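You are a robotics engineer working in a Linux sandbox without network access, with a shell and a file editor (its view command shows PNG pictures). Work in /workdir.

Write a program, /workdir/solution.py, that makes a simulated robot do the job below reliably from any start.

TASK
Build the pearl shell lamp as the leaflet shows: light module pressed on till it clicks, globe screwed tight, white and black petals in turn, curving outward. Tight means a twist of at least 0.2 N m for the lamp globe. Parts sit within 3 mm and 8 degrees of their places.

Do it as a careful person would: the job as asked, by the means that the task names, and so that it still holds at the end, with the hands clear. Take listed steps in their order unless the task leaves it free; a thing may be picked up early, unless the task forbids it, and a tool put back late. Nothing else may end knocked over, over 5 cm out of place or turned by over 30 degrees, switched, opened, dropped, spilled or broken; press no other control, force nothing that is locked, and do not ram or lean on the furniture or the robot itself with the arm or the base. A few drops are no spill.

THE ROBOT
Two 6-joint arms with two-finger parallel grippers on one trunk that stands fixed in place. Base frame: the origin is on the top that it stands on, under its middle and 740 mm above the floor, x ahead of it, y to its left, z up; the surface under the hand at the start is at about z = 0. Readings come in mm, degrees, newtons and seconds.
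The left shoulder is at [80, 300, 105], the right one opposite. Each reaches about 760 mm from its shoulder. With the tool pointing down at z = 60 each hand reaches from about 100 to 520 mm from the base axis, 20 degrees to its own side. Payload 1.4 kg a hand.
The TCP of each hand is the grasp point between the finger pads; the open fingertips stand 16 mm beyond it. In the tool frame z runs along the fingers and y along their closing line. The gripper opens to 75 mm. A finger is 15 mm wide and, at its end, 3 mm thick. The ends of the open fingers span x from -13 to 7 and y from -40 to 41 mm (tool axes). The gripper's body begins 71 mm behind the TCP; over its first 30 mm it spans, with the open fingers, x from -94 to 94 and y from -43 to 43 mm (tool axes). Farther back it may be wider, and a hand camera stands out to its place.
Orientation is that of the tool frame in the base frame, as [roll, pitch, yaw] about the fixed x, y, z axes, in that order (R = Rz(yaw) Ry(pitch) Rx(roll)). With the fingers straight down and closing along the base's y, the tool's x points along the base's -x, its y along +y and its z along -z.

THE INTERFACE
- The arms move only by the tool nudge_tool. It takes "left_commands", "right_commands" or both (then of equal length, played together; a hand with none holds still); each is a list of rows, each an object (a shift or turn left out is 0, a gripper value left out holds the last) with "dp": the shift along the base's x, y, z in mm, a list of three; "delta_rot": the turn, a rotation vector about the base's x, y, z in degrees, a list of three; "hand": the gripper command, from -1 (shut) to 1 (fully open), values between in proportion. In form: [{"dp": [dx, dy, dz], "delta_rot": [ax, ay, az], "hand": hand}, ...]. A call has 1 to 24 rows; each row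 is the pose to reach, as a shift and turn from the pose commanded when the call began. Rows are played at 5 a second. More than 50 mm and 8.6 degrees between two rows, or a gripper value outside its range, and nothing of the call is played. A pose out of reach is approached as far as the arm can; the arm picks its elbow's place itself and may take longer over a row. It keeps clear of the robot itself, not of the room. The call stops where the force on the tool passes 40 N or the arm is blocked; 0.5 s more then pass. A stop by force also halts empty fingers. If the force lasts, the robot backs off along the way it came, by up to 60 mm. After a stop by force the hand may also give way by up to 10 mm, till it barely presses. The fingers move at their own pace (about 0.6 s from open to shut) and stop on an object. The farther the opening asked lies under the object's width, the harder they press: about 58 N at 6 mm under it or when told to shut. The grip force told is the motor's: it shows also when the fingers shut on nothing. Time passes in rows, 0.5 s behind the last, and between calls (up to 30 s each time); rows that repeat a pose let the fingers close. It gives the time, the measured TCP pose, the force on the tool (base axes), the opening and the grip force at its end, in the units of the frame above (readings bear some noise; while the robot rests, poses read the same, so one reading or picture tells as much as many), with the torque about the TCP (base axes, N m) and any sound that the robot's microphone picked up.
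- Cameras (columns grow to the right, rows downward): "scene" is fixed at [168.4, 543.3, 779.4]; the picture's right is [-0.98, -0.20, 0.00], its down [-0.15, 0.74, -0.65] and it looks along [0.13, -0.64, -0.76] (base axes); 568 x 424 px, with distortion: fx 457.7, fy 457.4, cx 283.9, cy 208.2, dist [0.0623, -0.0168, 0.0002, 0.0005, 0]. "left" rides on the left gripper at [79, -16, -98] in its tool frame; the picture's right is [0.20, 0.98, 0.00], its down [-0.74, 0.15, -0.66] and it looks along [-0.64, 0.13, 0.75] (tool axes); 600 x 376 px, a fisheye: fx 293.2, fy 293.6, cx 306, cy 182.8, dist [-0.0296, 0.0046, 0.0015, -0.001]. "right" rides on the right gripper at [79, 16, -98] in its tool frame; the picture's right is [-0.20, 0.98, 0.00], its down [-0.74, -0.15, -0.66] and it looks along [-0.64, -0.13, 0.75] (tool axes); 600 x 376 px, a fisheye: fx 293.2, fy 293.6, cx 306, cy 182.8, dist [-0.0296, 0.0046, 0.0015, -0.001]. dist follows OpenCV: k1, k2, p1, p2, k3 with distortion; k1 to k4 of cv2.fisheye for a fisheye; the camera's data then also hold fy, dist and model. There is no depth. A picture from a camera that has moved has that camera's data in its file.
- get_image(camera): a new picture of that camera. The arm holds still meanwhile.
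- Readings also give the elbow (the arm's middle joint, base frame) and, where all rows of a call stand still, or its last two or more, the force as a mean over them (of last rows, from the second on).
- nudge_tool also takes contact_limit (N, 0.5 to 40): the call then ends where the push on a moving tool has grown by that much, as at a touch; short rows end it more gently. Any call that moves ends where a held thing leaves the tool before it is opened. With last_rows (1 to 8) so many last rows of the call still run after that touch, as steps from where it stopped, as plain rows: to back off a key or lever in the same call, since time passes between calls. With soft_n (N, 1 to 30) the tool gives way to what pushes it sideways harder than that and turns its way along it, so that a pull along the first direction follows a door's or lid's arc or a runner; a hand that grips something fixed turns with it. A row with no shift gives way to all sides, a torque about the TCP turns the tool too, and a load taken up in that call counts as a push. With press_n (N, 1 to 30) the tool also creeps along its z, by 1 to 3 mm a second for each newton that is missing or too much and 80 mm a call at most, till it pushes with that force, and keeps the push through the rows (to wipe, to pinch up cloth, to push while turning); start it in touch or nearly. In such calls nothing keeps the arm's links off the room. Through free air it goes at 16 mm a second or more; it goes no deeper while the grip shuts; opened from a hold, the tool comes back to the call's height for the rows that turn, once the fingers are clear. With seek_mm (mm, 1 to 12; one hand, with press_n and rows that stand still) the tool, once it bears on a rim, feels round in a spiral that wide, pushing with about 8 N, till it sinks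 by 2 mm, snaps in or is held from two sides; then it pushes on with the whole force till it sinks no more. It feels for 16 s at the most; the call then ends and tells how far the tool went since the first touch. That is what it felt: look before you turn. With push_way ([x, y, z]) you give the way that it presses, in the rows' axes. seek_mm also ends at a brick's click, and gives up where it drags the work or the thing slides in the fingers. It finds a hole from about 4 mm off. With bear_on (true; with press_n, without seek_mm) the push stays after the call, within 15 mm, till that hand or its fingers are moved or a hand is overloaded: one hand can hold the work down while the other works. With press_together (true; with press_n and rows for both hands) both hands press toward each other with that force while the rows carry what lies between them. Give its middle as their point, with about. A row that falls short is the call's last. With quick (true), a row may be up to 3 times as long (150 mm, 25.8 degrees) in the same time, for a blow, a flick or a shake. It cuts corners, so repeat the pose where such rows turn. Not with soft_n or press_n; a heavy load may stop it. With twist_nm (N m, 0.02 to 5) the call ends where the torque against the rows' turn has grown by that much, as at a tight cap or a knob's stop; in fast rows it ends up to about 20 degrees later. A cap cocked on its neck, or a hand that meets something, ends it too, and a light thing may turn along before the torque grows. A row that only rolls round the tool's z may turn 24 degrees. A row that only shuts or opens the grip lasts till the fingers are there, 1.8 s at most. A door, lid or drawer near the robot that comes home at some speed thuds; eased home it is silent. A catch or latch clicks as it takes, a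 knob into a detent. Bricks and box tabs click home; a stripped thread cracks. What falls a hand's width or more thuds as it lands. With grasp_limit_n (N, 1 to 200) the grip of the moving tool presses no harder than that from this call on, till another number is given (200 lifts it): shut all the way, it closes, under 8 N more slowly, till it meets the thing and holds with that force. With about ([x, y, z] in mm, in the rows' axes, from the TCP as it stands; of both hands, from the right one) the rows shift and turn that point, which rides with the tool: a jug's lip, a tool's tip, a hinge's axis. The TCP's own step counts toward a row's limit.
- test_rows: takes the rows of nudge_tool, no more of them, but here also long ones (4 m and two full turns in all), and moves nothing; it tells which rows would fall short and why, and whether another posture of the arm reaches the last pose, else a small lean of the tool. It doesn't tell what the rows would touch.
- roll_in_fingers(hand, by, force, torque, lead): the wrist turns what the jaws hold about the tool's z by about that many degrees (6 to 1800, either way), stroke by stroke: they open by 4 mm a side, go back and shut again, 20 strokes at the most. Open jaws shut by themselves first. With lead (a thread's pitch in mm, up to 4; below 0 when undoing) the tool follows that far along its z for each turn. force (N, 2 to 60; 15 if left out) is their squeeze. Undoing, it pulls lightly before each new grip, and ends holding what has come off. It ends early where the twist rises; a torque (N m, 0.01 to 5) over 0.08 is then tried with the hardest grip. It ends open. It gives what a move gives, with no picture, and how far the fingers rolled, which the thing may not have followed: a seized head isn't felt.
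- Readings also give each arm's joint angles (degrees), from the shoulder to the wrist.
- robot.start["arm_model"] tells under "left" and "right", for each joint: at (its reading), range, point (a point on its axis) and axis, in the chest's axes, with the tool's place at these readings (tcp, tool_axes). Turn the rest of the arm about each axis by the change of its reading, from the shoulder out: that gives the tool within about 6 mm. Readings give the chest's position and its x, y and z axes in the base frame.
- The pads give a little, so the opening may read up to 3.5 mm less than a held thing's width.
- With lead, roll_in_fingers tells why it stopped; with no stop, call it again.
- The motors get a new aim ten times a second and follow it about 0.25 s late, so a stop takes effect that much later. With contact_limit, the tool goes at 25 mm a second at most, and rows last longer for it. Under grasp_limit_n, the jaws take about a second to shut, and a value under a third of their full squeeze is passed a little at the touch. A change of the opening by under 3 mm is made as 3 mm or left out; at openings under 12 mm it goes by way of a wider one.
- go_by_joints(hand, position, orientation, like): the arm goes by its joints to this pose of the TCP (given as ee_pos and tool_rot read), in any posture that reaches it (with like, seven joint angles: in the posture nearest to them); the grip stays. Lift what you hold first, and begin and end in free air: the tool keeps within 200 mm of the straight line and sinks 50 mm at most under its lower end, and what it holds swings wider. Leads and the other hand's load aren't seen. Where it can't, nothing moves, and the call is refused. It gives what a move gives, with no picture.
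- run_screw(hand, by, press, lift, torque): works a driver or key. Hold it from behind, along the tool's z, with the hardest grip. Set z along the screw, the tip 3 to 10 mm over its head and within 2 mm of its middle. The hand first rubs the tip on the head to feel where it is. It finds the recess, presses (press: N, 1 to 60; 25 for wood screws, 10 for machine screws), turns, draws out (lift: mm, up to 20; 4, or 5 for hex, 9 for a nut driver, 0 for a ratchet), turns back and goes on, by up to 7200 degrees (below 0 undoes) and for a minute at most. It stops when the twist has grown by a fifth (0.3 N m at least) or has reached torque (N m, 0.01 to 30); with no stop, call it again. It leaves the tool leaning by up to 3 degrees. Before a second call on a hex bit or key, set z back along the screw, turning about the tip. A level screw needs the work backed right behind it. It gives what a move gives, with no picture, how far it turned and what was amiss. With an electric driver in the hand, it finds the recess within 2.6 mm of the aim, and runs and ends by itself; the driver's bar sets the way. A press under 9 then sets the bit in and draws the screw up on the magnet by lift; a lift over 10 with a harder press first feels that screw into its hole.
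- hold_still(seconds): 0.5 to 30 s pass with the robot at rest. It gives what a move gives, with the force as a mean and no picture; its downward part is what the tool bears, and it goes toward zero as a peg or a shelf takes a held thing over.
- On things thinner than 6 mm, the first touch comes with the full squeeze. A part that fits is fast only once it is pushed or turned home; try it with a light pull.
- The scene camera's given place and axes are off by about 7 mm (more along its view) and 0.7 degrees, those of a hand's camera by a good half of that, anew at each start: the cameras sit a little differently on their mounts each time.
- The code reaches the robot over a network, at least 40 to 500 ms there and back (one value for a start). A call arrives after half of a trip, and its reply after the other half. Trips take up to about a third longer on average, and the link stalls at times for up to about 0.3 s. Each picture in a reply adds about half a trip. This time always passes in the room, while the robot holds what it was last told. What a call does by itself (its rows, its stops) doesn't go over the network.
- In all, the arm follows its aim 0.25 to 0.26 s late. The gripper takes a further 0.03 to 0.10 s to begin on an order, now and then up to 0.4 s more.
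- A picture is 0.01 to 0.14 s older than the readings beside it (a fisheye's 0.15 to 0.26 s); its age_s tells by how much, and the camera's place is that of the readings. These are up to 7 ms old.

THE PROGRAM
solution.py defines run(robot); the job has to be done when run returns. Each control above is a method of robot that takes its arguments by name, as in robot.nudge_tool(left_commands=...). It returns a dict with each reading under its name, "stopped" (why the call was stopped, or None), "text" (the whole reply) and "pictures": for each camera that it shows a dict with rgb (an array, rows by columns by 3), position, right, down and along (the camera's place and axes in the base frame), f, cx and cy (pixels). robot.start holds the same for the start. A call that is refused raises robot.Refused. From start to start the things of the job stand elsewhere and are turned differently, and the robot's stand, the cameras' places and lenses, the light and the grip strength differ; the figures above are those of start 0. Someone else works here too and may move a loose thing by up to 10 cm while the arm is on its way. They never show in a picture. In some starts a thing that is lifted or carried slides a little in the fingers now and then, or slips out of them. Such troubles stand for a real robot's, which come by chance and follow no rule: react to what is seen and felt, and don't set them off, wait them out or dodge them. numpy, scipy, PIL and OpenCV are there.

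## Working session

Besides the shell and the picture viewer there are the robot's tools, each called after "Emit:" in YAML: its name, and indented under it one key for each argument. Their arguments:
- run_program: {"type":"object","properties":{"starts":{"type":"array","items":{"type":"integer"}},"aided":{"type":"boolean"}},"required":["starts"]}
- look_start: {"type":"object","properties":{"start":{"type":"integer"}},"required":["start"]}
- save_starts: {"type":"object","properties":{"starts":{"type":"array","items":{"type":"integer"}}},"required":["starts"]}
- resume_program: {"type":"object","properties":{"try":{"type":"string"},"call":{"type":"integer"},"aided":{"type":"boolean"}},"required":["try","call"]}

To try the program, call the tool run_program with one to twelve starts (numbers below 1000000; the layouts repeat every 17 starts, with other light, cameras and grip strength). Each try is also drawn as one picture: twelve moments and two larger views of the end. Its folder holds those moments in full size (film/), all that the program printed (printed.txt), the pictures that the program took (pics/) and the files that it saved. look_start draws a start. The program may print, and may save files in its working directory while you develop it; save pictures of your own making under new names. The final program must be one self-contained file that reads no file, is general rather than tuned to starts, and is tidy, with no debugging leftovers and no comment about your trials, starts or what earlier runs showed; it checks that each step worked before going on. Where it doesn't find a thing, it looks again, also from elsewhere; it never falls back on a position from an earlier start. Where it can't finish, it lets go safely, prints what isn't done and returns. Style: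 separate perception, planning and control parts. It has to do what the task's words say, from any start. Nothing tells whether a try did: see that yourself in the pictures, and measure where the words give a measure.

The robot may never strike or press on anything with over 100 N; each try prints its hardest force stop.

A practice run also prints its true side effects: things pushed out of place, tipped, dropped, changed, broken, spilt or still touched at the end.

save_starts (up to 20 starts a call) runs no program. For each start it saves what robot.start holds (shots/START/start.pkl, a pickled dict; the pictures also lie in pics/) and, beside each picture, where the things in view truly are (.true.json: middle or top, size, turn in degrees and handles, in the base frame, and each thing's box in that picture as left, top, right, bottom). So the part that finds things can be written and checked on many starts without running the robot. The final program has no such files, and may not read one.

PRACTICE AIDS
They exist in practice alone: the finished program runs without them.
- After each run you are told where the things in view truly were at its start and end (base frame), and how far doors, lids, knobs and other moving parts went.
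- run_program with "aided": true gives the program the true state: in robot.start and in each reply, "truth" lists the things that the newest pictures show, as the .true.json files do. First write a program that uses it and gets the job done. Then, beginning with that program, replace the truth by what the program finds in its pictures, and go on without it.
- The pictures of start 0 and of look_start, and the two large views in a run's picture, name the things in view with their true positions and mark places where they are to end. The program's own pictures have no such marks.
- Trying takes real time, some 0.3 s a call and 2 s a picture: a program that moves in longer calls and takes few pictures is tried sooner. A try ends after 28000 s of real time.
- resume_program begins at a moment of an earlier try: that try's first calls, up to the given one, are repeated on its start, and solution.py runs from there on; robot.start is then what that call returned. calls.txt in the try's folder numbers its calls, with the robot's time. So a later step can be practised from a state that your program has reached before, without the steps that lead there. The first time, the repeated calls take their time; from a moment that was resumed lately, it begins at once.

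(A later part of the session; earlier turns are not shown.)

```bash
cd /workdir; cat src/50_job.py
```

```text
# ======================================================================================
# THE JOB
# ======================================================================================

SURVEY = np.array([  # joint angles from which a hand's camera sees its half of the table
    [-50, -13, 102, 61, 87, 25], [-53, -25, 97, 78, 86, 23], [-45, -45, 116, 80, 82, 17], [0, -45, 116, 80, 82, 17],
    [0, -24, 96, 78, 90, 0], [0, -4, 93, 60, 90, 0], [33, -14, 84, 81, 84, 94], [29, -31, 111, 81, 85, 45],
    [45, -44, 115, 79, 90, 0], [50, -38, 102, 73, 72, 71]], float)
GRIPS = {"battery": 25, "module": 25, "globe": 25, "white petal": 20, "black petal": 20}  # in N
PATIENCE = {"battery": 1, "module": 1, "globe": 2, "white petal": 4, "black petal": 4}  # failures before a new hold
TRIES = 30  # steps that one part may take
FAULTS = (Trouble, ArithmeticError, LookupError, ValueError, cv2.error)  # after these a step is planned anew


class Job:
    """Builds the lamp stage by stage; after each step it plans anew from what the hands hold and the cameras see."""

    def __init__(self, robot):
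        self.world = World(robot.start)
        self.heard, self.sought = [], set()
        self.hands = {side: Hand(robot, arm, self.heard) for side, arm in self.world.arms.items()}
        self.whites = self.slot = self.rested = None
        self.last_seen = np.array([300.0, 0, 0])
        self.turned, self.tight, self.base_turns = 0.0, False, 0

    @property
    def clicked(self):
        """Whether the module has snapped in and not come off since."""
        return [sound for sound in self.heard if sound in ("snap", "pop")][-1:] == ["snap"]

    # ---- moving about ----

    def posture(self, side):
        hand, load = self.hands[side], self.world.loads[side]
        if load is None:
            return Posture(hand.joints, hand.opening)
        return Posture(hand.joints, load.width, placed(load.pose, part_balls(load.kind)))

    def room(self, side):
        return Room(self.world, side, self.world.things, self.posture(other_side(side)))

    def travel(self, side, joints):
        hand, posture = self.hands[side], self.posture(side)
        if not joint_margin(joints) > 0:
            raise Trouble(f"the {side} arm can't reach its goal")
        way = self.room(side).path(hand.joints, joints, posture.gap, posture.load)
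        if way is None:
            self.world.mishaps[side] = np.r_[self.world.mishaps[side], [joints]]
            raise Trouble(f"no free way for the {side} arm")
        hand.bias = np.zeros(6)
        for start, corner in zip([hand.joints, *way], way):
            try:
                hand.play([corner])
            except Stopped as stop:
                if "other arm" in str(stop):
                    self.world.mishaps[side] = np.r_[self.world.mishaps[side], [joints]]
                    with suppress(Stopped):
                        hand.play([start])
                elif "left the tool" not in str(stop):
                    ahead = hand.joints + 8 * unit(corner - hand.joints)
                    self.world.barred[side] = np.r_[self.world.barred[side], [ahead]]
                raise

    def park(self, side):
        if abs(self.hands[side].joints - PARKED).max() > 4:
            self.travel(side, PARKED)

    def reach(self, side, tool):
        """Brings a hand to rest at a pose."""
        hand = self.hands[side]
        self.travel(side, hand.arm.joints_for(tool))
        hand.settle(tool, tries=1)
        return hand

    def look_from(self, side, joints):
        hand = self.hands[side]
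        self.park(other_side(side))
        self.travel(side, joints)
        hand.rest(2)
        return hand.look()

    def looks_at(self, point, count=3):
        """Pictures of a place from all round, taken one by one as they are asked for."""
        for side in nearer_first(point):
            for joints in viewpoints(Room(self.world, side, self.world.things), point, self.posture(side), count):
                yield self.look_from(side, joints)

    def looks_over_table(self, near):
        for side, joints in itertools.product(nearer_first(near), SURVEY):
            posture = self.posture(side)
            if Room(self.world, side, self.world.things).clearance(joints[None], posture.gap, posture.load) > 15:
                yield self.look_from(side, joints)

    def looks_all_round(self, point):
        return itertools.chain(self.looks_at(point), self.looks_over_table(point))

    # ---- finding things ----

    def survey(self):
        world, views = self.world, []
        for side, hand in self.hands.items():
            own = []
            for joints in SURVEY:
                hand.play([joints] * 3)
                own.append(hand.picture())
            hand.play([PARKED])
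            learn_table_colour(own)
            world.find_mount(own[::3])
            views += own
        for view in views:
            view.mask_fingers()
            view.even_light()
        world.find_base(views)
        if not world.all("base"):
            raise Trouble("the lamp's base is nowhere to be seen")
        world.calibrate()
        world.locate(world.base, views, 5)
        world.calibrate()
        world.find(world.missing(), views, (1.5, 0.5))
        for slack in (5, 3):
            for thing in world.things:
                world.locate(thing, views, slack)
            world.calibrate()
        world.find(world.missing(), views)

    def search(self, kind):
        """Looks for a missing thing where one was last seen and then all over the table; a find is checked closely."""
        world, views, known = self.world, [], len(self.world.things)
        for side, hand in self.hands.items():
            hand.opening = hand.opening if world.loads[side] else OPEN
        for view in self.looks_all_round(self.last_seen * [1, 1, 0]):
            views.append(view)
            world.find([kind], views, since=-1)
            if len(world.things) > known:
                more = [look for thing in world.things[known:]
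                        for look in itertools.islice(self.looks_at(thing.middle), 2)]
                views += more
                del world.things[known:]
                world.find([kind], views, since=-1 - len(more))
                world.things[known:] = [thing for thing in world.things[known:] if thing.evidence > 0.7]
            if len(world.things) > known:
                return
        self.sought.add(kind)
        raise Trouble(f"the {kind} is nowhere to be seen")

    def look_again(self, thing):
        self.world.things.remove(thing)
        self.last_seen = thing.middle
        self.search(thing.kind)

    def lamp_in(self, view, leeway):
        """The lamp's pose by a picture. If it isn't where it was, it is looked for, and the step begins anew."""
        world = self.world
        lamp = world.sight_lamp(view)
        if lamp is None:
            looks = itertools.chain([view], self.looks_all_round(world.base.middle))
            found = any(world.find_lamp(look) for look in looks)
            raise Trouble("the lamp had to be looked for" if found else "the lamp is nowhere to be seen")
        if norm(difference(lamp, world.base.pose)) > leeway:
            world.move_lamp(lamp)
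            raise Trouble("the lamp has moved")
        return lamp

    def face_lamp(self, side, tool):
        """Brings a hand to a pose by the lamp; gives the lamp's pose as the hand's camera finds it on the way."""
        world, load = self.world, self.world.loads[side]
        self.park(other_side(side))
        hand = self.reach(side, vantage(self.room(side), tool, self.posture(side), load))
        view = hand.look()
        if load is not None:
            self.check_load(side, view)
        before, lamp = world.base.pose, self.lamp_in(view, 12)
        world.move_lamp(lamp)
        if norm(difference(tool, hand.tool)) > 8:
            hand.glide(lamp @ inv(before) @ tool)
        return lamp

    def check_load(self, side, view=None):
        """Makes sure that a hand still holds its part, and how."""
        hand, load = self.hands[side], self.world.loads[side]
        if not load.fills(hand.gap):
            raise Trouble(f"the {side} hand has lost the {load.kind}")
        return load.width < 10 or load.refine(view or hand.look(), hand.arm.mount)

    def spot(self, hand, thing, slack):
        """Corrects a loose part's pose by a hand's camera; tells whether that shows the part."""
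        view = hand.look()
        sighting = self.world.sight(view, thing, thing.doubt(slack, slack, 1.5, 2.0 if is_petal(thing.kind) else 0.7))
        if sighting.good:
            thing.pose = view.pose @ sighting.pose
        return sighting.good

    def check_fitted(self, thing, *views):
        """Makes sure that a part sits in its seat; otherwise it counts as a loose one again."""
        for view in itertools.chain(views, self.looks_at(thing.middle, 2)):
            if self.world.sight_fitted(view, thing) is not None:
                return
        self.world.things.remove(thing)
        self.world.fallen.add(thing.kind)
        self.last_seen = thing.middle
        raise Trouble(f"the {thing.kind} is not in its seat")

    # ---- the steps ----

    def take(self, hand, kind, grasp, pose):
        """Closes a hand on a part that lies at this pose, from where the hand waits before it."""
        tool = pose @ grasp.tool
        low = apply(tool, hand_balls(hand.side, round(grasp.opening))[:, :3])[:, 2].min() < 4.5
        hand.glide(shift(z=-1.0 * low) @ tool, pace=5)
        slip = unscrew(inv(hand.tool) @ tool) * [1, 0, 1, 0, 1, 0]
        hand.shut(HARDEST_GRIP if grasp.width < 10 else GRIPS[kind])
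        load = Load(kind, grasp.width, screw(slip) @ inv(grasp.tool if grasp.squared is None else grasp.squared))
        if not load.fills(hand.gap):
            hand.open(grasp.opening)
            hand.glide(tool @ shift(z=-APPROACH))
            raise Trouble(f"the {hand.side} hand has missed the {kind}")
        load.width, load.doubt = hand.gap, load.slack(2.0 if is_petal(kind) else 0.8)
        return load

    def pick(self, thing, step):
        world, grasp, hand = self.world, step.grasp, self.hands[step.side]
        self.park(other_side(step.side))
        hand.opening = float(grasp.opening)
        self.reach(step.side, step.tool @ shift(z=-APPROACH))
        spin = inv(thing.pose) @ step.pose
        for slack in (4, 1.5):
            if slack < 4:
                hand.settle(thing.pose @ spin @ grasp.tool @ shift(z=-28), tries=2)
            if not self.spot(hand, thing, slack):
                hand.glide(step.tool @ shift(z=-APPROACH))
                return self.look_again(thing)
            if norm(difference(thing.pose @ spin @ grasp.tool, step.tool)) > 8:
                return hand.glide(step.tool @ shift(z=-APPROACH))
        self.rested = thing.pose
        world.loads[hand.side] = self.take(hand, thing.kind, grasp, thing.pose @ spin)
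        world.things.remove(thing)
        hand.glide(shift(z=45) @ hand.tool, pace=10)
        return self.check_load(hand.side)

    def drag_aside(self, petal, side, tools):
        hand, before = self.hands[side], petal.pose
        self.park(other_side(side))
        hand.opening = 0.0
        self.reach(side, tools[0] @ shift(z=-50))
        seen = self.spot(hand, petal, 4)
        if seen and norm(difference(petal.pose, before)) < 8:
            way = drag(hand, *petal.pose @ inv(before) @ tools)
            petal.pose = shift(*0.9 * way) @ petal.pose
            hand.glide(hand.tool @ shift(z=-50))
            seen = self.spot(hand, petal, 6)
        if not seen:
            self.look_again(petal)

    def hand_over(self, side, step):
        world, load, taker = self.world, self.world.loads[side], self.hands[step.side]
        self.park(step.side)
        giver = self.reach(side, step.pose @ inv(load.pose))
        self.check_load(side)
        pose = giver.tool @ load.pose
        taker.opening = float(step.grasp.opening)
        self.reach(step.side, pose @ step.grasp.tool @ shift(z=-APPROACH))
        view = taker.look()
        doubt = Thing(load.kind, pose).doubt(3, 1.5, 3, 1.5)
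        sighting = load.best_fit(view, inv(giver.tool) @ view.pose, doubt, giver.fingers_in(view), (0.4, 0.12))
        if sighting.good:
            expected, pose = pose, view.pose @ sighting.pose
            if norm(difference(pose, expected)[3:]) > 9 and is_petal(load.kind):
                load.swing_like(replace(load, pose=inv(giver.tool) @ pose))
                raise Trouble(f"the {load.kind} has swung in the fingers")
        taker.settle(pose @ step.grasp.tool @ shift(z=-30), tries=2)
        taken = self.take(taker, load.kind, step.grasp, pose)
        world.loads = {side: None, step.side: taken}
        giver.open(load.width + 16)
        giver.glide(giver.tool @ shift(z=-APPROACH))
        taker.rest(1)
        view = giver.look()
        taken.refine(view, inv(taker.tool) @ view.pose, taker.fingers_in(view), (2.0, 0.7))
        self.check_load(step.side)
        self.park(side)

    def lay(self, step):
        load = self.world.loads[step.side]
        self.park(other_side(step.side))
        hand = self.reach(step.side, shift(z=45) @ step.tool)
        self.check_load(step.side)
        tool = step.pose @ inv(load.pose)
        hand.glide(shift(z=12) @ tool)
        hand.glide(tool, pace=4)
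        self.let_go(hand, Thing(load.kind, step.seat), tool)

    def let_go(self, hand, thing, tool):
        hand.open(self.world.loads[hand.side].width + 20)
        self.world.loads[hand.side] = None
        self.world.things.append(thing)
        hand.glide(tool @ shift(z=-50), pace=10)

    def fit(self, step):
        world, load, hand = self.world, self.world.loads[step.side], self.hands[step.side]
        entry, seat = entry_for(load.kind, step.grasp), inv(world.base.pose) @ step.pose
        hover = entry.pose(step.pose, entry.landing + (entry.depth + HOVER) * UP)
        lamp = self.face_lamp(step.side, hover @ inv(load.pose))
        mouth = lamp @ seat @ shift(z=entry.depth)
        try:
            depth = insert(hand, load, mouth, entry)
        except Stopped:
            depth = 0
        if depth < 0.7 * entry.depth or load.kind == "globe" and not self.clicked:
            hand.glide(shift(z=HOVER + max(mouth[2, 3] - (hand.tool @ load.pose)[2, 3], 0)) @ hand.tool, pace=5)
            raise Trouble(f"the {load.kind} has not gone in well")
        if load.kind == "globe":
            seat, self.turned = shift(z=GLOBE_LOOSE), 0.0
        tool, thing = hand.tool, Thing(load.kind, world.base.pose @ seat, seat=seat)
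        hand.glide(tool)
        self.let_go(hand, thing, tool)
        self.check_fitted(thing, hand.look())

    def watch_from(self, side, joints):
        """Takes a hand to a post by the lamp; gives its picture and the lamp's pose in that."""
        hand = self.hands[side]
        self.travel(side, joints)
        hand.rest(3)
        view = hand.look()
        return view, self.lamp_in(view, 14)

    def fit_petal(self, step):
        """One hand plants the petal while the other hand's camera watches its foot, from two posts in turn."""
        world, load, hand = self.world, self.world.loads[step.side], self.hands[step.side]
        watcher, entry = self.hands[other_side(step.side)], entry_for(load.kind, step.grasp)
        mouth = step.pose @ shift(z=entry.depth)
        hover, low = entry.pose(mouth, entry.landing + STANDOFF * UP, 0.5), entry.pose(mouth, entry.landing + 10 * UP)
        posts = watch_pair(world, step, hover, low)
        if not posts:
            raise Trouble("no place to watch the slot from")
        watch, watcher.opening, depth = Watch(world, watcher, hand, mouth), 0.0, 0.0
        self.park(step.side)
        watch.aim(*self.watch_from(watcher.side, posts[0]))
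        self.reach(step.side, hover @ inv(load.pose))
        try:
            watch.look()
            hand.settle(low @ inv(watch.held.pose), tries=2)
            watch.look()
            view, lamp = self.watch_from(watcher.side, posts[1])
            watch.aim(view, lamp)
            watch.look(view=view)
            for _ in range(2):
                depth = plant(hand, watch, entry)
                if depth > entry.depth - 4:
                    break
                hand.glide(shift(z=7 + max(depth, 0)) @ hand.tool, pace=5)
            else:
                raise Trouble(f"the {load.kind} has not gone in well")
        except Trouble:
            load.swing_like(watch.held)
            hand.glide(shift(z=np.clip((hover - hand.tool @ watch.held.pose)[2, 3], 5, 40)) @ hand.tool, pace=6)
            raise
        tool, thing = hand.tool, Thing(load.kind, step.pose, seat=inv(world.base.pose) @ step.pose)
        hand.glide(shift(z=-1) @ tool)
        self.let_go(hand, thing, tool)
        self.check_fitted(thing, watcher.look())

    def press_module(self):
        world, module = self.world, self.world.all("module")[0]
        if any(thing.kind == "globe" for thing in world.fitted):
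            raise Trouble("the module has come loose under the globe")
        if "pop" in self.heard:
            self.check_fitted(module)
        empty = [side for side, load in world.loads.items() if load is None]
        found = press_step(world, empty, world.things, [apply(world.base.pose, MODULE_TOP * UP)])
        if found is None:
            return self.put_down()
        side, (tool,) = found
        hand, on_lamp = self.hands[side], inv(world.base.pose) @ tool
        hand.opening = 0.0
        lamp = self.face_lamp(side, tool @ shift(z=-40))
        press(hand, lamp @ on_lamp)
        hand.glide(tool @ shift(z=-40))
        if not self.clicked:
            self.check_fitted(module, hand.look())
            raise Trouble("the module has not clicked")

    def begin_stroke(self, height, span, clockwise=True):
        """Brings an open hand round the lamp's axis; gives the hand and the tool poses of its stroke."""
        found = best_stroke(self.world, height, span)
        if found is None:
            raise Trouble("no hand can turn there")
        side, stroke = found[0], found[1][::1 if clockwise else -1]
        hand, on_lamp = self.hands[side], inv(self.world.base.pose) @ stroke
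        hand.opening = OPEN
        stroke = self.face_lamp(side, stroke[0] @ shift(z=-APPROACH)) @ on_lamp
        hand.settle(stroke[0] @ shift(z=-10))
        return hand, stroke

    def turn_base(self, angle):
        """Turns the base by its socket or, once that is covered, by the tight globe."""
        height, width = (GLOBE_HOLD, ROUND_PARTS["globe"][0]) if self.tight else (SOCKET_HOLD, SOCKET_WIDTH)
        self.base_turns += 1
        hand, stroke = self.begin_stroke(height, max(abs(angle) + 2 * STROKE_STEP, 18), angle < 0)
        hand.glide(stroke[0])
        hand.shut(35 if self.tight else HARDEST_GRIP)
        if abs(hand.gap - width) < 5:
            with suppress(Stopped):
                hand.play(hand.arm.joints_for(stroke[:round(abs(angle) / STROKE_STEP) + 2]) + hand.bias)
        hand.rest(2)
        hand.glide(hand.tool)
        hand.open(OPEN)
        hand.glide(hand.tool @ shift(z=-APPROACH))
        self.world.move_lamp(self.world.base.pose @ turn("z", angle))
        any(self.world.find_lamp(look) for look in self.looks_all_round(self.world.base.middle))

    def screw_globe(self):
        """Turns the globe till it resists, and then once more, slowly and with a firmer grip."""
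        hand, stroke = self.begin_stroke(GLOBE_HOLD, STROKE_MOST)
        span = STROKE_STEP * (len(stroke) - 1)
        for _ in range(int(1250 / span) + 1):
            share, resisted = turn_stroke(hand, stroke, 16)
            self.turned += share * span
            if resisted:
                break
        self.tight = turn_stroke(hand, stroke[:5], 25, split=4)[1] and self.turned > 600
        hand.glide(stroke[0] @ shift(z=-APPROACH))
        if self.tight:
            globe = self.world.all("globe")[0]
            globe.seat = shift(z=GLOBE_TIGHT)
            globe.pose = self.world.base.pose @ globe.seat
            self.world.sight_fitted(hand.look(), globe)

    # ---- choosing the next step ----

    def free_seats(self, kind):
        """The seats that are left for a kind of part, by their slots."""
        base = self.world.base.pose
        if not is_petal(kind):
            return {0: base @ shift(z=SEATS[kind][1])}
        self.whites = self.whites or white_slots(self.world)
        return {slot: slot_pose(base, slot) for slot in self.world.open_slots
                if (slot in self.whites) == (kind == "white petal")}

    def held_grasp(self, side):
        load = self.world.loads[side]
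        return Grasp(inv(load.pose), min(load.width + 16, OPEN), load.width)

    def install(self, kind):
        """Takes one step toward fitting the parts of this kind."""
        world = self.world
        for side, load in world.loads.items():
            if load is not None:
                useful = load.kind == kind and load.troubles % (PATIENCE[kind] + 1) < PATIENCE[kind]
                return self.carry_on(side, load) if useful else self.put_down()
        angle = base_turn(world, range(-56, 1, 4), 25) if self.tight else base_turn(world, range(-28, 29, 4), 11)
        if angle and self.base_turns < 6:
            return self.turn_base(angle)
        if kind in world.missing() and (kind not in self.sought or not world.loose(kind)):
            return self.search(kind)
        for thing in world.loose(kind):
            thing.surface()
        seats, pairs = self.free_seats(kind), [(world.loose(kind)[0], 0)]
        if is_petal(kind):
            pairs = petal_matches(world, kind, list(seats), world.things)[1]
        for thing, self.slot in pairs:
            dragging = is_petal(kind) and drag_step(world, thing)
            if dragging:
                return self.drag_aside(thing, *dragging)
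            step = Planner(world, kind, [(seats[self.slot], 0)]).from_table(thing.pose)
            if step is not None:
                return self.pick(thing, step)
        blocker = blocker_step(world, world.loose(kind))
        if blocker is None:
            self.look_again(world.loose(kind)[0])
            raise Trouble(f"no way to take the {kind}")
        return self.pick(*blocker)

    def carry_on(self, side, load):
        seats = [(seat, LAY_COST / 2 * (slot != self.slot)) for slot, seat in self.free_seats(load.kind).items()]
        step = Planner(self.world, load.kind, seats).from_hand(side, self.held_grasp(side), self.rested)
        return self.put_down() if step is None else self.carry_out(side, step)

    def carry_out(self, side, step):
        load = self.world.loads[side]
        if step is None:
            raise Trouble(f"no way on for the {load.kind}")
        if step.action == "pass":
            self.hand_over(side, step)
        elif step.action == "lay":
            self.lay(step)
        elif is_petal(load.kind):
            self.fit_petal(step)
        else:
            self.fit(step)

    def put_down(self):
        """Lays whatever the hands hold on a free place of the table; a pinched petal is first taken by its tab."""
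        for side in [*SIDES, *SIDES]:
            load = self.world.loads[side]
            if load is not None:
                planner, grasp = Planner(self.world, load.kind, []), self.held_grasp(side)
                steps = planner.passes_back(side, grasp) if load.width < 10 else (
                    lay_places(planner.rooms[side], load.kind, grasp))
                self.carry_out(side, next(iter(steps), None))

    def recover(self, fault):
        """Notes the postures in which a step has failed and whether a part has been lost, and untangles the arms."""
        for side, hand in self.hands.items():
            self.world.mishaps[side] = np.r_[self.world.mishaps[side], [hand.joints]]
            load = self.world.loads[side]
            if load is not None:
                load.troubles += 1
                hand.rest(2)
                if not load.fills(hand.gap):
                    self.last_seen = hand.tool[:3, 3]
                    self.world.loads[side] = None
                    self.world.fallen.add(load.kind)
                    hand.open(load.width + 20)
        if "other arm" in str(fault):
            for side in 2 * sorted(SIDES, key=lambda side: self.world.loads[side] is not None):
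                with suppress(Trouble):
                    self.park(side)

    def stages(self):
        """The leaflet's steps in order: their names, whether they are done, and what takes them a step further."""
        def fitting(kind):
            for number in range(WANTED[kind]):
                name = f"fitting {kind} {number + 1}" if is_petal(kind) else f"fitting the {kind}"
                yield name, sum(thing.kind == kind for thing in self.world.fitted) > number, lambda: self.install(kind)

        yield "finding the base", bool(self.world.all("base")), self.survey
        yield from fitting("battery")
        yield from fitting("module")
        yield "pressing the module on", self.clicked, self.press_module
        yield from fitting("globe")
        yield "screwing the globe tight", self.tight, self.screw_globe
        yield from fitting("white petal")
        yield from fitting("black petal")

    def advance(self, action):
        try:
            action()
        except FAULTS as fault:
            print(f"Trying again: {fault}.")
            with suppress(Trouble):
                self.recover(fault)

    def run(self):
        tries = Counter()
        while True:
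            left = [(name, action) for name, done, action in self.stages() if not done]
            if not left or tries[left[0][0]] == TRIES:
                break
            tries[left[0][0]] += 1
            self.advance(left[0][1])
        self.advance(self.put_down)
        for side in SIDES:
            self.advance(partial(self.park, side))
        print("Not done: " + ", ".join(name for name, _ in left) if left else "The lamp is built.")


def run(robot):
    Job(robot).run()
```

```bash
cd /workdir; cat src/25_world.py
```

```text
# ---- the things on the table ----

WANTED = {"base": 1, "rack": 2, "globe": 1, "battery": 1, "module": 1, "white petal": 3, "black petal": 3}
BLOBS = {  # material, the height at which it shows, and the least and the most area there
    "rack": (WOOD, 15, 2500, 25000), "globe": (CREAM, 29, 1300, 12000), "battery": (BLUE, 22, 350, 5000),
    "module": (WHITE, 24, 300, 3200), "white petal": (PEARL, 10, 600, 9000), "black petal": (TEAL, 10, 500, 9000)}
LEAFLET_FOOT, LEAFLET_LEAN = 470.0, 0.73  # the leaflet stands behind the parts and leans back
ACROSS = np.arange(-700, 701, 25)  # the places along y at which the free depth of the table is kept
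PETAL_RESTS = [  # hollow side up, hollow side down, and leaning on something with the tip or the tab
    shift(z=14) @ turn("x", 109), shift(z=2.5) @ turn("x", 74) @ turn("z", 180),
    shift(z=2.5) @ turn("x", 90), shift(z=22) @ turn("x", 119), shift(z=2.5) @ turn("x", 62) @ turn("z", 180)]


def is_petal(kind):
    return kind.endswith("petal")


def resting_poses(kind):
    """The poses, about the origin, in which a part rests steadily on the table."""
    if is_petal(kind):
        return [shift(0, 50) @ rest for rest in PETAL_RESTS[:2]]
    shape = SHAPES[kind]
    lying = shift(-shape.middle[2], 0, shape.points[:, 0].max()) @ turn("y", 90)
    return [np.eye(4), lying] + [shift(z=2 * shape.middle[2]) @ turn("x", 180)] * (kind != "globe")


def in_work_area(points):
    x, y = points[..., 0], points[..., 1]
    return (x > 0) & (x < 640) & (abs(y) < 630)


@dataclass(eq=False)
class Thing:
    kind: str
    pose: np.ndarray
    sightings: list = field(default_factory=list)
    seat: np.ndarray = None  # once it is part of the lamp, its pose in the frame of the lamp's base

    def __post_init__(self):
        self.rest = self.pose

    @property
    def shape(self):
        return SHAPES[self.kind]

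    @property
    def middle(self):
        return apply(self.pose, self.shape.middle)

    @property
    def evidence(self):
        """How strongly the pictures speak for this thing; one in which it is missing speaks against it."""
        return sum(s.seen * (s.match - 0.5) * 2 for s in self.sightings)

    @property
    def suits_its_colour(self):
        """Whether a petal is as light or as dark as its kind; in single pictures a black one may mirror the light."""
        light = sum(s.seen * s.good * (s.tone + 0.1) for s in self.sightings) > 0
        return not is_petal(self.kind) or light == (self.kind == "white petal")

    def doubt(self, sideways, heading_spread, height=0.0, tilt=0.0, pivot=None):
        """The covariance of the pose of this thing, given in level axes about its middle."""
        turns = 0.1 if self.kind in ("battery", "module", "globe") and abs(self.pose[2, 2]) > 0.9 else heading_spread
        spreads = [sideways, sideways, max(height, 0.1), max(tilt, 0.1), max(tilt, 0.1), turns]
        return covariance(spreads, inv(self.pose) @ shift(*(self.middle if pivot is None else pivot)))

    def resting(self):
        """The pose in which the thing would rest, and the inverse covariance of its own about that.

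        A petal may lean on something at any angle, but mostly touches the table somewhere.
        """
        if not is_petal(self.kind):
            return self.rest, inv(self.doubt(100, 60, 0.2, 0.1))
        points = apply(self.pose, self.shape.points)
        lowest = points[points[:, 2].argmin()]
        if lowest[2] > 6:
            return self.rest, inv(self.doubt(100, 60, 8, 15))
        return shift(z=-lowest[2]) @ self.pose, inv(self.doubt(100, 60, 0.7, 8, lowest))

    def surface(self):
        """Raises a pose that a picture has put into the table."""
        self.pose = shift(z=max(-apply(self.pose, self.shape.points)[:, 2].min(), 0)) @ self.pose

    def settle(self):
        """Moves the pose to where the sightings agree best."""
        sightings = [s for s in self.sightings if s.good]
        places = [s.arm.tool(s.joints) @ s.arm.mount @ s.pose for s in sightings]
        for width in (1e3, 8, 4, 4) if sightings else ():
            rest, information = self.resting()
            slope = information @ unscrew(inv(self.pose) @ rest)
            for sighting, error in zip(sightings, unscrew(inv(places) @ self.pose)):
                miss = sighting.offset - sighting.weights @ error
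                weighted = sighting.weights.T / (1 + miss @ miss / width ** 2)
                information, slope = information + weighted @ sighting.weights, slope + weighted @ miss
            self.pose = self.pose @ screw(np.linalg.solve(information, slope))


@dataclass(eq=False)
class Load:
    """A part in a hand: the fingers' gap on it, its pose in the tool's frame, and that pose's covariance."""

    kind: str
    width: float
    pose: np.ndarray
    doubt: np.ndarray = field(default_factory=lambda: np.zeros((6, 6)))
    troubles: int = 0  # how many steps have failed with this hold

    def fills(self, gap):
        return self.width - 3 < gap < self.width + 5

    def slack(self, size):
        """The covariance of a slide and a swing between the pads."""
        return covariance(size * np.array([1, 0.2, 1, 0.4, 1.5, 0.4]), inv(self.pose) @ shift(z=8))

    def best_fit(self, view, camera, search, others, wobble):
        """The part as a picture from this pose in the tool's frame shows it, even if it has swung or slid.

        To its own hand's camera, the near end of the globe mirrors the gripper.
        """
        shape, fits = SHAPES[self.kind], []
        if self.kind == "globe" and not others:
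            shape = Ends([shape], self.pose, 8)
        for swing, drop in ((0, 0), (10, 0), (-10, 0), (0, 6), (22, 0), (-22, 0), (38, 0), (-38, 0)):
            guess = inv(camera) @ shift(z=8 + drop) @ turn("y", swing) @ shift(z=-8) @ self.pose
            fits.append(sight(view, shape, guess, search, others, wobble))
            if fits[0].quality > 0.7:
                break
        return max(fits, key=lambda fit: fit.quality + (0.35 if fit.good else 0.1) * (fit is fits[0]))

    def take_in(self, fit, camera, blur):
        miss = fit.offset - fit.weights @ unscrew(inv(camera @ fit.pose) @ self.pose)
        for size in (0.2, 1.5, 8):
            doubt = self.doubt + self.slack(size)
            spread = inv(fit.weights @ (doubt + blur) @ fit.weights.T + np.eye(6))
            if miss @ spread @ miss < 20:
                break
        gain = doubt @ fit.weights.T @ spread
        self.pose, self.doubt = self.pose @ screw(gain @ miss), doubt - gain @ fit.weights @ doubt

    def refine(self, view, camera, others=(), wobble=(0.3, 0.1)):
        """Corrects the pose by a picture taken from this pose in the tool's frame; tells whether the part was seen."""
        search = self.doubt + self.slack(1.5) + covariance(np.repeat(wobble, 3), inv(self.pose) @ camera)
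        fit = self.best_fit(view, camera, search, others, wobble)
        if fit.good:
            self.take_in(fit, camera, 0)
        return fit.good

    def follow(self, view, camera, others):
        """The same for a picture from the other hand, which tells little of the part's distance."""
        fit = self.best_fit(view, camera, self.doubt + self.slack(0.7), others, (0.2, 0.05))
        seen = fit.seen * fit.match > 0.15
        if seen:
            depth = 0.3 * np.r_[(inv(self.pose) @ camera)[:3, 3], 0, 0, 0]
            self.take_in(fit, camera, np.outer(depth, depth))
        return seen

    def swing_like(self, other):
        """Takes on another estimate's turn about the pads."""
        pads = np.array([0, 0, 8.0])
        self.pose = shift(*pads) @ make_pose(np.zeros(3), other.pose[:3, :3]) @ shift(*-apply(inv(self.pose), pads))


class Ends:
    """Shapes at a pose in the tool's frame, of which only the outline beyond some depth along the tool counts."""

    def __init__(self, shapes, pose, depth):
        self.shapes, self.pose, self.depth = shapes, pose, depth
        self.points = self.skin = shapes[0].points[4:]
        self.middle = np.zeros(3)

    def outline(self, eye):
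        points, *rest = map(np.concatenate, zip(*(shape.outline(eye) for shape in self.shapes)))
        return [values[apply(self.pose, points)[:, 2] > self.depth] for values in (points, *rest)]


def slot_of(seat):
    return round(heading(seat[:2, 3]) / 60) % 6


def levelled(pose):
    return shift(*pose[:2, 3]) @ turn("z", heading(pose[:, 0]))


def nearest_turn(pose, like):
    """Of the six poses in which the base looks the same, the one nearest to another."""
    return pose @ turn("z", 60 * round(wrapped(heading(like[:, 0]) - heading(pose[:, 0])) / 60))


def hexagon_pose(view):
    """The base's pose from its ring of slots in one picture, or None."""
    marks = view.on_plane(view.slots[0], BASE_TOP)
    marks = marks[in_work_area(marks)]
    ring = apply(turn("z", np.arange(6) * 60.0), [[SLOT_RING, 0, BASE_TOP]])[:, 0]
    best, fewest = None, 2
    for one, other in itertools.permutations(marks, 2):
        if abs(norm(other - one) - SLOT_RING) < 12:
            pose = shift(*(one + other) / 2) @ turn("z", heading(other - one) - 120) @ shift(*-(ring[0] + ring[1]) / 2)
            misses = norm(apply(pose, ring)[:, None] - marks, axis=2).min(1)
            count = np.sum(np.maximum(1 - (misses / 20) ** 2, 0))
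            if count > fewest + 0.3:
                best, fewest = pose, count - 0.3
    return best


def blob_guesses(view, kind, chances, tumbled, floor):
    """For each patch of a thing's colour in a picture, the poses in which the thing might lie there on a floor."""
    material, height, least, most = BLOBS[kind]
    kin = {PEARL: [WHITE], WHITE: [BRASS, PEARL] if tumbled else [BRASS]}.get(material, [])
    mask = (cv2.blur(chances[..., [material, *kin]].sum(-1), (3, 3)) > 0.5) & (view.free > 0)
    mask = (binary_fill_holes(mask) if material == WHITE else mask).astype(np.uint8)
    count, labels, boxes, _ = cv2.connectedComponentsWithStats(cv2.morphologyEx(mask, cv2.MORPH_OPEN, np.ones((3, 3))))
    eye = view.pose[:3, 3]
    for label in np.flatnonzero((boxes[:, 4] > 60) & (boxes[:, 4] < 40000) & (np.arange(count) > 0)):
        points = view.on_plane(view.camera.grid[labels == label], floor + height)
        areas = norm(points - eye, axis=1) ** 3 / (eye[2] - floor - height) / view.camera.focal.prod()
        centre = np.average(points, 0, areas)
        if not (least < areas.sum() < most and in_work_area(centre)) or norm(centre - eye) > 3 * eye[2]:
            continue
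        if material == WHITE and chances[labels == label][:, WHITE].mean() < (0.03 if tumbled else 0.3):
            continue
        along = np.linalg.eigh(np.cov(points[:, :2].T, aweights=areas))[1][:, 1]
        frame = shift(*centre[:2], floor) @ turn("z", heading(along))
        low, high = np.percentile(apply(inv(frame), points)[:, 0], [0.5, 99.5])
        if kind == "rack":
            poses = [frame @ shift(x) for x in (low + 110, high - 110)]
        elif is_petal(kind):
            poses = [frame @ turn("z", a) @ shift(0, 56) @ rest for a in (90, -90) for rest in PETAL_RESTS]
        elif kind == "module" and tumbled:
            away = unit((centre - eye) * [1, 1, 0])
            poses = [shift(*far * away) @ frame @ rest for far in (0, 7, 14) for rest in resting_poses(kind)[::2]]
        else:
            upright, lying, *upside_down = resting_poses(kind)
            rolled = [turn("z", a) @ shift(-5 * (kind == "globe")) @ lying for a in range(0, 360, 30)]
            rests = rolled + [upright, *upside_down] if tumbled else rolled if kind == "globe" else [upright]
            poses = list(frame @ np.array(rests))
        yield areas.sum() / norm(centre - eye), centre, poses


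class World:
    """The arms' calibration and the things that have been found."""

    def __init__(self, start):
        self.arms = {side: ArmModel(side, start) for side in SIDES}
        self.things = []
        self.loads = dict.fromkeys(SIDES)
        self.mounts = []
        self.free_ahead = np.full(len(ACROSS), LEAFLET_FOOT)
        self.fallen = set()  # the kinds of part that may have tumbled
        self.mishaps = {side: np.zeros((0, 6)) for side in SIDES}  # the postures in which steps have failed
        self.barred = {side: np.zeros((0, 6)) for side in SIDES}  # and those that an arm could not pass

    def all(self, kind):
        return [thing for thing in self.things if thing.kind == kind]

    def loose(self, kind):
        return [thing for thing in self.all(kind) if thing.seat is None]

    @property
    def base(self):
        return self.all("base")[0]

    @property
    def fitted(self):
        return [thing for thing in self.things if thing.seat is not None]

    @property
    def open_slots(self):
        taken = [slot_of(thing.seat) for thing in self.fitted if is_petal(thing.kind)]
        return [slot for slot in range(6) if slot not in taken]

    def move_lamp(self, pose):
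        self.base.pose = levelled(pose)
        for thing in self.fitted:
            thing.pose = self.base.pose @ thing.seat

    def sight_lamp(self, view):
        """The lamp's pose by one picture, or None. It bears the arm's errors there, and so holds for moves nearby."""
        for slack in (3, 8):
            sighting = self.sight(view, self.base, self.base.doubt(slack, slack / 2, 2.0, 1.0))
            if sighting.marks >= 2 or sighting.match > 0.65 and sighting.seen + 0.2 * sighting.marks > 0.28:
                return view.pose @ sighting.pose
        return None

    def find_lamp(self, view):
        """Follows the lamp to where a picture shows it; tells whether it does."""
        before, pose = self.base.pose, hexagon_pose(view)
        if pose is not None:
            self.move_lamp(nearest_turn(pose, before))
        pose = self.sight_lamp(view)
        self.move_lamp(before if pose is None else pose)
        return pose is not None

    def sight_fitted(self, view, thing):
        """The pose of a fitted part in the frame of its seat, or None if the picture doesn't show it."""
        lamp = self.sight_lamp(view)
        if lamp is None:
            return None
        kept, thing.pose = thing.pose, lamp @ thing.seat
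        sighting = self.sight(view, thing, thing.doubt(1.5, 2, 3, 2.5))
        seat, thing.pose = thing.pose, kept
        return inv(seat) @ view.pose @ sighting.pose if sighting.good else None

    def note_free_table(self):
        """The table is free of the leaflet at least as far ahead as a part has lain nearby."""
        for thing in self.things:
            if thing.evidence > 1:
                ahead = apply(thing.pose, thing.shape.points)[:, 0].max() + 25
                self.free_ahead = np.maximum(self.free_ahead, ahead - abs(ACROSS - thing.middle[1]) / 5)

    def missing(self):
        kinds = [thing.kind for thing in [*self.things, *self.loads.values()] if thing]
        return [kind for kind, count in WANTED.items() if kinds.count(kind) < count]

    def sight(self, view, thing, doubt, **options):
        """Fits a thing in a picture, minding what stands before it."""
        camera = inv(view.pose)
        middle = apply(camera, thing.middle)
        load = self.loads[view.arm.side]
        others = [(SHAPES[load.kind], inv(view.arm.mount) @ load.pose)] if load else []
        for other in self.things:
            place = apply(camera, other.middle)
            apart = np.radians(angle_between(place, middle))
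            if other is not thing and apart < other.shape.radius / norm(place) + thing.shape.radius / norm(middle):
                others.append((other.shape, camera @ other.pose))
        return sight(view, thing.shape, camera @ thing.pose, doubt, others, **options)

    def locate(self, thing, views, slack, wobble=(0.4, 0.12), most=99):
        """Fits a thing in the nearest pictures that show it, and sets its pose from them."""
        ranked = []
        for view in views:
            pose = view.pose
            shown = view.shows(apply(inv(pose) @ thing.pose, thing.shape.points[::3])).mean()
            if shown > 0.3 and norm(thing.middle - pose[:3, 3]) < min(700, 3.5 * pose[2, 3]):
                ranked.append((norm(thing.middle - pose[:3, 3]) / shown, len(ranked), view))
        tilt = 1.5 * slack if is_petal(thing.kind) else 0.2 * slack
        doubt = thing.doubt(slack, 1.5 * slack if thing.kind != "rack" else 0.6 * slack, 0.5 * slack, tilt)
        thing.sightings = [self.sight(view, thing, doubt, wobble=wobble) for *_, view in sorted(ranked)[:most]]
        thing.settle()

    def find_mount(self, views):
        """Finds where a camera sits from the outline of the fingers before it."""
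        arm, fingers = views[0].arm, Ends(finger_shapes(views[0].gap), np.eye(4), -36)
        for spreads in ([4, 0.5], [1.5, 0.4]):
            doubt = covariance(np.repeat(spreads, 3), arm.mount)
            found = [sight(view, fingers, inv(arm.mount), doubt, wobble=(0.3, 0.05)) for view in views]
            self.mounts = [s for s in self.mounts if s.arm is not arm] + [s for s in found if s.good]
            self.calibrate()

    def calibrate(self):
        """Adjusts both arms' models and the things' poses together, so that all sightings agree."""
        things = [thing for thing in self.things if any(s.good for s in thing.sightings)]
        arms, size = list(self.arms.values()), len(ArmModel.SPREAD)
        pairs = [(k, s) for k, thing in enumerate(things) for s in thing.sightings if s.good]
        owners, sightings = zip(*pairs + [(-1, s) for s in self.mounts]) if pairs or self.mounts else ((), ())
        if not sightings:
            return
        owners, joints = np.array(owners), np.array([s.joints for s in sightings])
        undo, weights = inv([s.pose for s in sightings]), np.array([s.weights for s in sightings])
        offsets, first = np.array([s.offset for s in sightings]), np.array([s.arm is arms[0] for s in sightings])
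        starts = np.array([thing.pose for thing in things] + [np.eye(4)])
        rests, holds = zip(*[thing.resting() for thing in things], (np.eye(4), np.eye(6)))
        rests, holds = inv(rests), np.linalg.cholesky(holds).swapaxes(1, 2)

        def misfit(values):
            poses = starts @ screw(values[2 * size:].reshape(-1, 6))
            relative = np.zeros((len(sightings), 4, 4))
            for arm, own, chosen in zip(arms, values[:2 * size].reshape(2, size), (first, ~first)):
                arm.values = own
                in_tool = inv(arm.tool(joints[chosen])) @ poses[owners[chosen]]
                in_tool[owners[chosen] < 0] = np.eye(4)
                relative[chosen] = inv(arm.mount) @ in_tool
            misses = (weights @ unscrew(undo @ relative)[..., None])[..., 0] - offsets
            misses /= (1 + np.sum(misses ** 2, 1, keepdims=True) / 16) ** 0.35
            priors = [(arm.values - arm.EXPECTED) / arm.SPREAD for arm in arms]
            return np.concatenate([misses.ravel(), (holds @ unscrew(rests @ poses)[..., None]).ravel(), *priors])

        values = np.concatenate([arm.values for arm in arms] + [np.zeros(6 * len(starts))])
        values = least_squares(misfit, values, x_scale="jac", ftol=1e-3, max_nfev=15).x
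        misfit(values)
        for thing, step in zip(things, values[2 * size:].reshape(-1, 6)):
            thing.pose = thing.pose @ screw(step)

    def find_base(self, views):
        """Finds the base by its slots, even while the arms are not yet calibrated."""
        found = []
        for view in views:
            pose = hexagon_pose(view)
            if pose is not None:
                guess = Thing("base", pose)
                fit = sight(view, guess.shape, inv(view.pose) @ pose, guess.doubt(8, 4, 15, 4))
                if fit.marks >= 3 and fit.match > 0.5:
                    found.append((fit.marks + fit.match, view.pose @ fit.pose, view))
        if found:
            best = max(found, key=lambda find: find[0])[1]
            base = Thing("base", levelled(best))
            self.things.append(base)
            for _, pose, view in found:
                expected = inv(view.pose) @ nearest_turn(pose, best)
                base.sightings.append(sight(view, base.shape, expected, base.doubt(2, 1, 2, 1)))

    def find(self, kinds, views, wobble=(0.4, 0.12), since=0):
        """Looks for missing things in the pictures from one on; a find has to fit in all that show its place."""
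        patches = {kind: [] for kind in kinds}
        for view in views[since:]:
            chances = beliefs(view.colours(view.rgb))
            for kind in kinds:
                tumbled = kind in self.fallen
                patches[kind] += [(size, centre, poses, view) for floor in (0, BASE_TOP)[:1 + tumbled]
                                  for size, centre, poses in blob_guesses(view, kind, chances, tumbled, floor)
                                  if floor == 0 or norm((centre - self.base.middle)[:2]) < 90]
        for kind in kinds:
            found = []
            for _, centre, poses, view in sorted(patches[kind], key=lambda patch: -patch[0]):
                sure = self.all(kind) + [thing for thing in found if thing.evidence > 1.5]
                if not any(self.covers(thing, centre) for thing in sure):
                    found += self.best_guess(kind, poses, view, views, wobble)
            for thing in sorted(found, key=lambda thing: -thing.evidence):
                if kind in self.missing() and not any(self.same(thing, other) for other in self.things):
                    self.things.append(thing)
        self.note_free_table()

    @staticmethod
    def covers(thing, point):
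        along = apply(inv(thing.pose), point)
        return abs(along[0]) < 110 and abs(along[1]) < 25 if thing.kind == "rack" else (
            norm((point - thing.middle)[:2]) < 22)

    @staticmethod
    def same(thing, other):
        """Whether a find takes the place of another thing."""
        if "rack" in (thing.kind, other.kind):
            return thing.kind == other.kind and World.covers(thing, other.middle)
        inside = norm(apply(other.pose, other.shape.skin) - thing.middle, axis=1).min() < 8
        return norm(thing.middle - other.middle) < 18 or inside and thing.kind in ("battery", "module", "globe")

    def best_guess(self, kind, poses, view, views, wobble):
        guesses = [Thing(kind, pose) for pose in poses]
        guesses.sort(key=lambda guess: -likeness(view, guess))
        for guess in guesses[:4]:
            self.locate(guess, [view], 6, wobble)
        guesses = [guess for guess in guesses[:4] if guess.evidence > 0]
        for guess in guesses:
            for slack in (6, 3):
                self.locate(guess, views, slack, wobble, most=4)
        guesses = [guess for guess in guesses if guess.evidence > 0.4 and guess.suits_its_colour]

        def merit(guess):
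            on_edge = guess.pose[2, 0] ** 2 * is_petal(kind)
            return guess.evidence * (0.5 + likeness(view, guess)) * (1 - 0.5 * on_edge)

        return sorted(guesses, key=merit)[-1:]


def likeness(view, thing):
    """How well the colours in a picture suit a thing in its present pose, each material counting alike."""
    pose, shape = inv(view.pose) @ thing.pose, thing.shape
    faces = shape.facing(inv(pose)[:3, 3]) & (shape.materials != TABLE)
    if not faces.any():
        return 0.0
    materials = shape.materials[faces]
    colours = view.colours(sample(view.rgb, view.camera.project(apply(pose, shape.centres[faces]))[None])[0])
    chances = beliefs(colours, materials)[np.arange(len(materials)), materials]
    return sum(chances[materials == material].mean() for material in set(materials))
```

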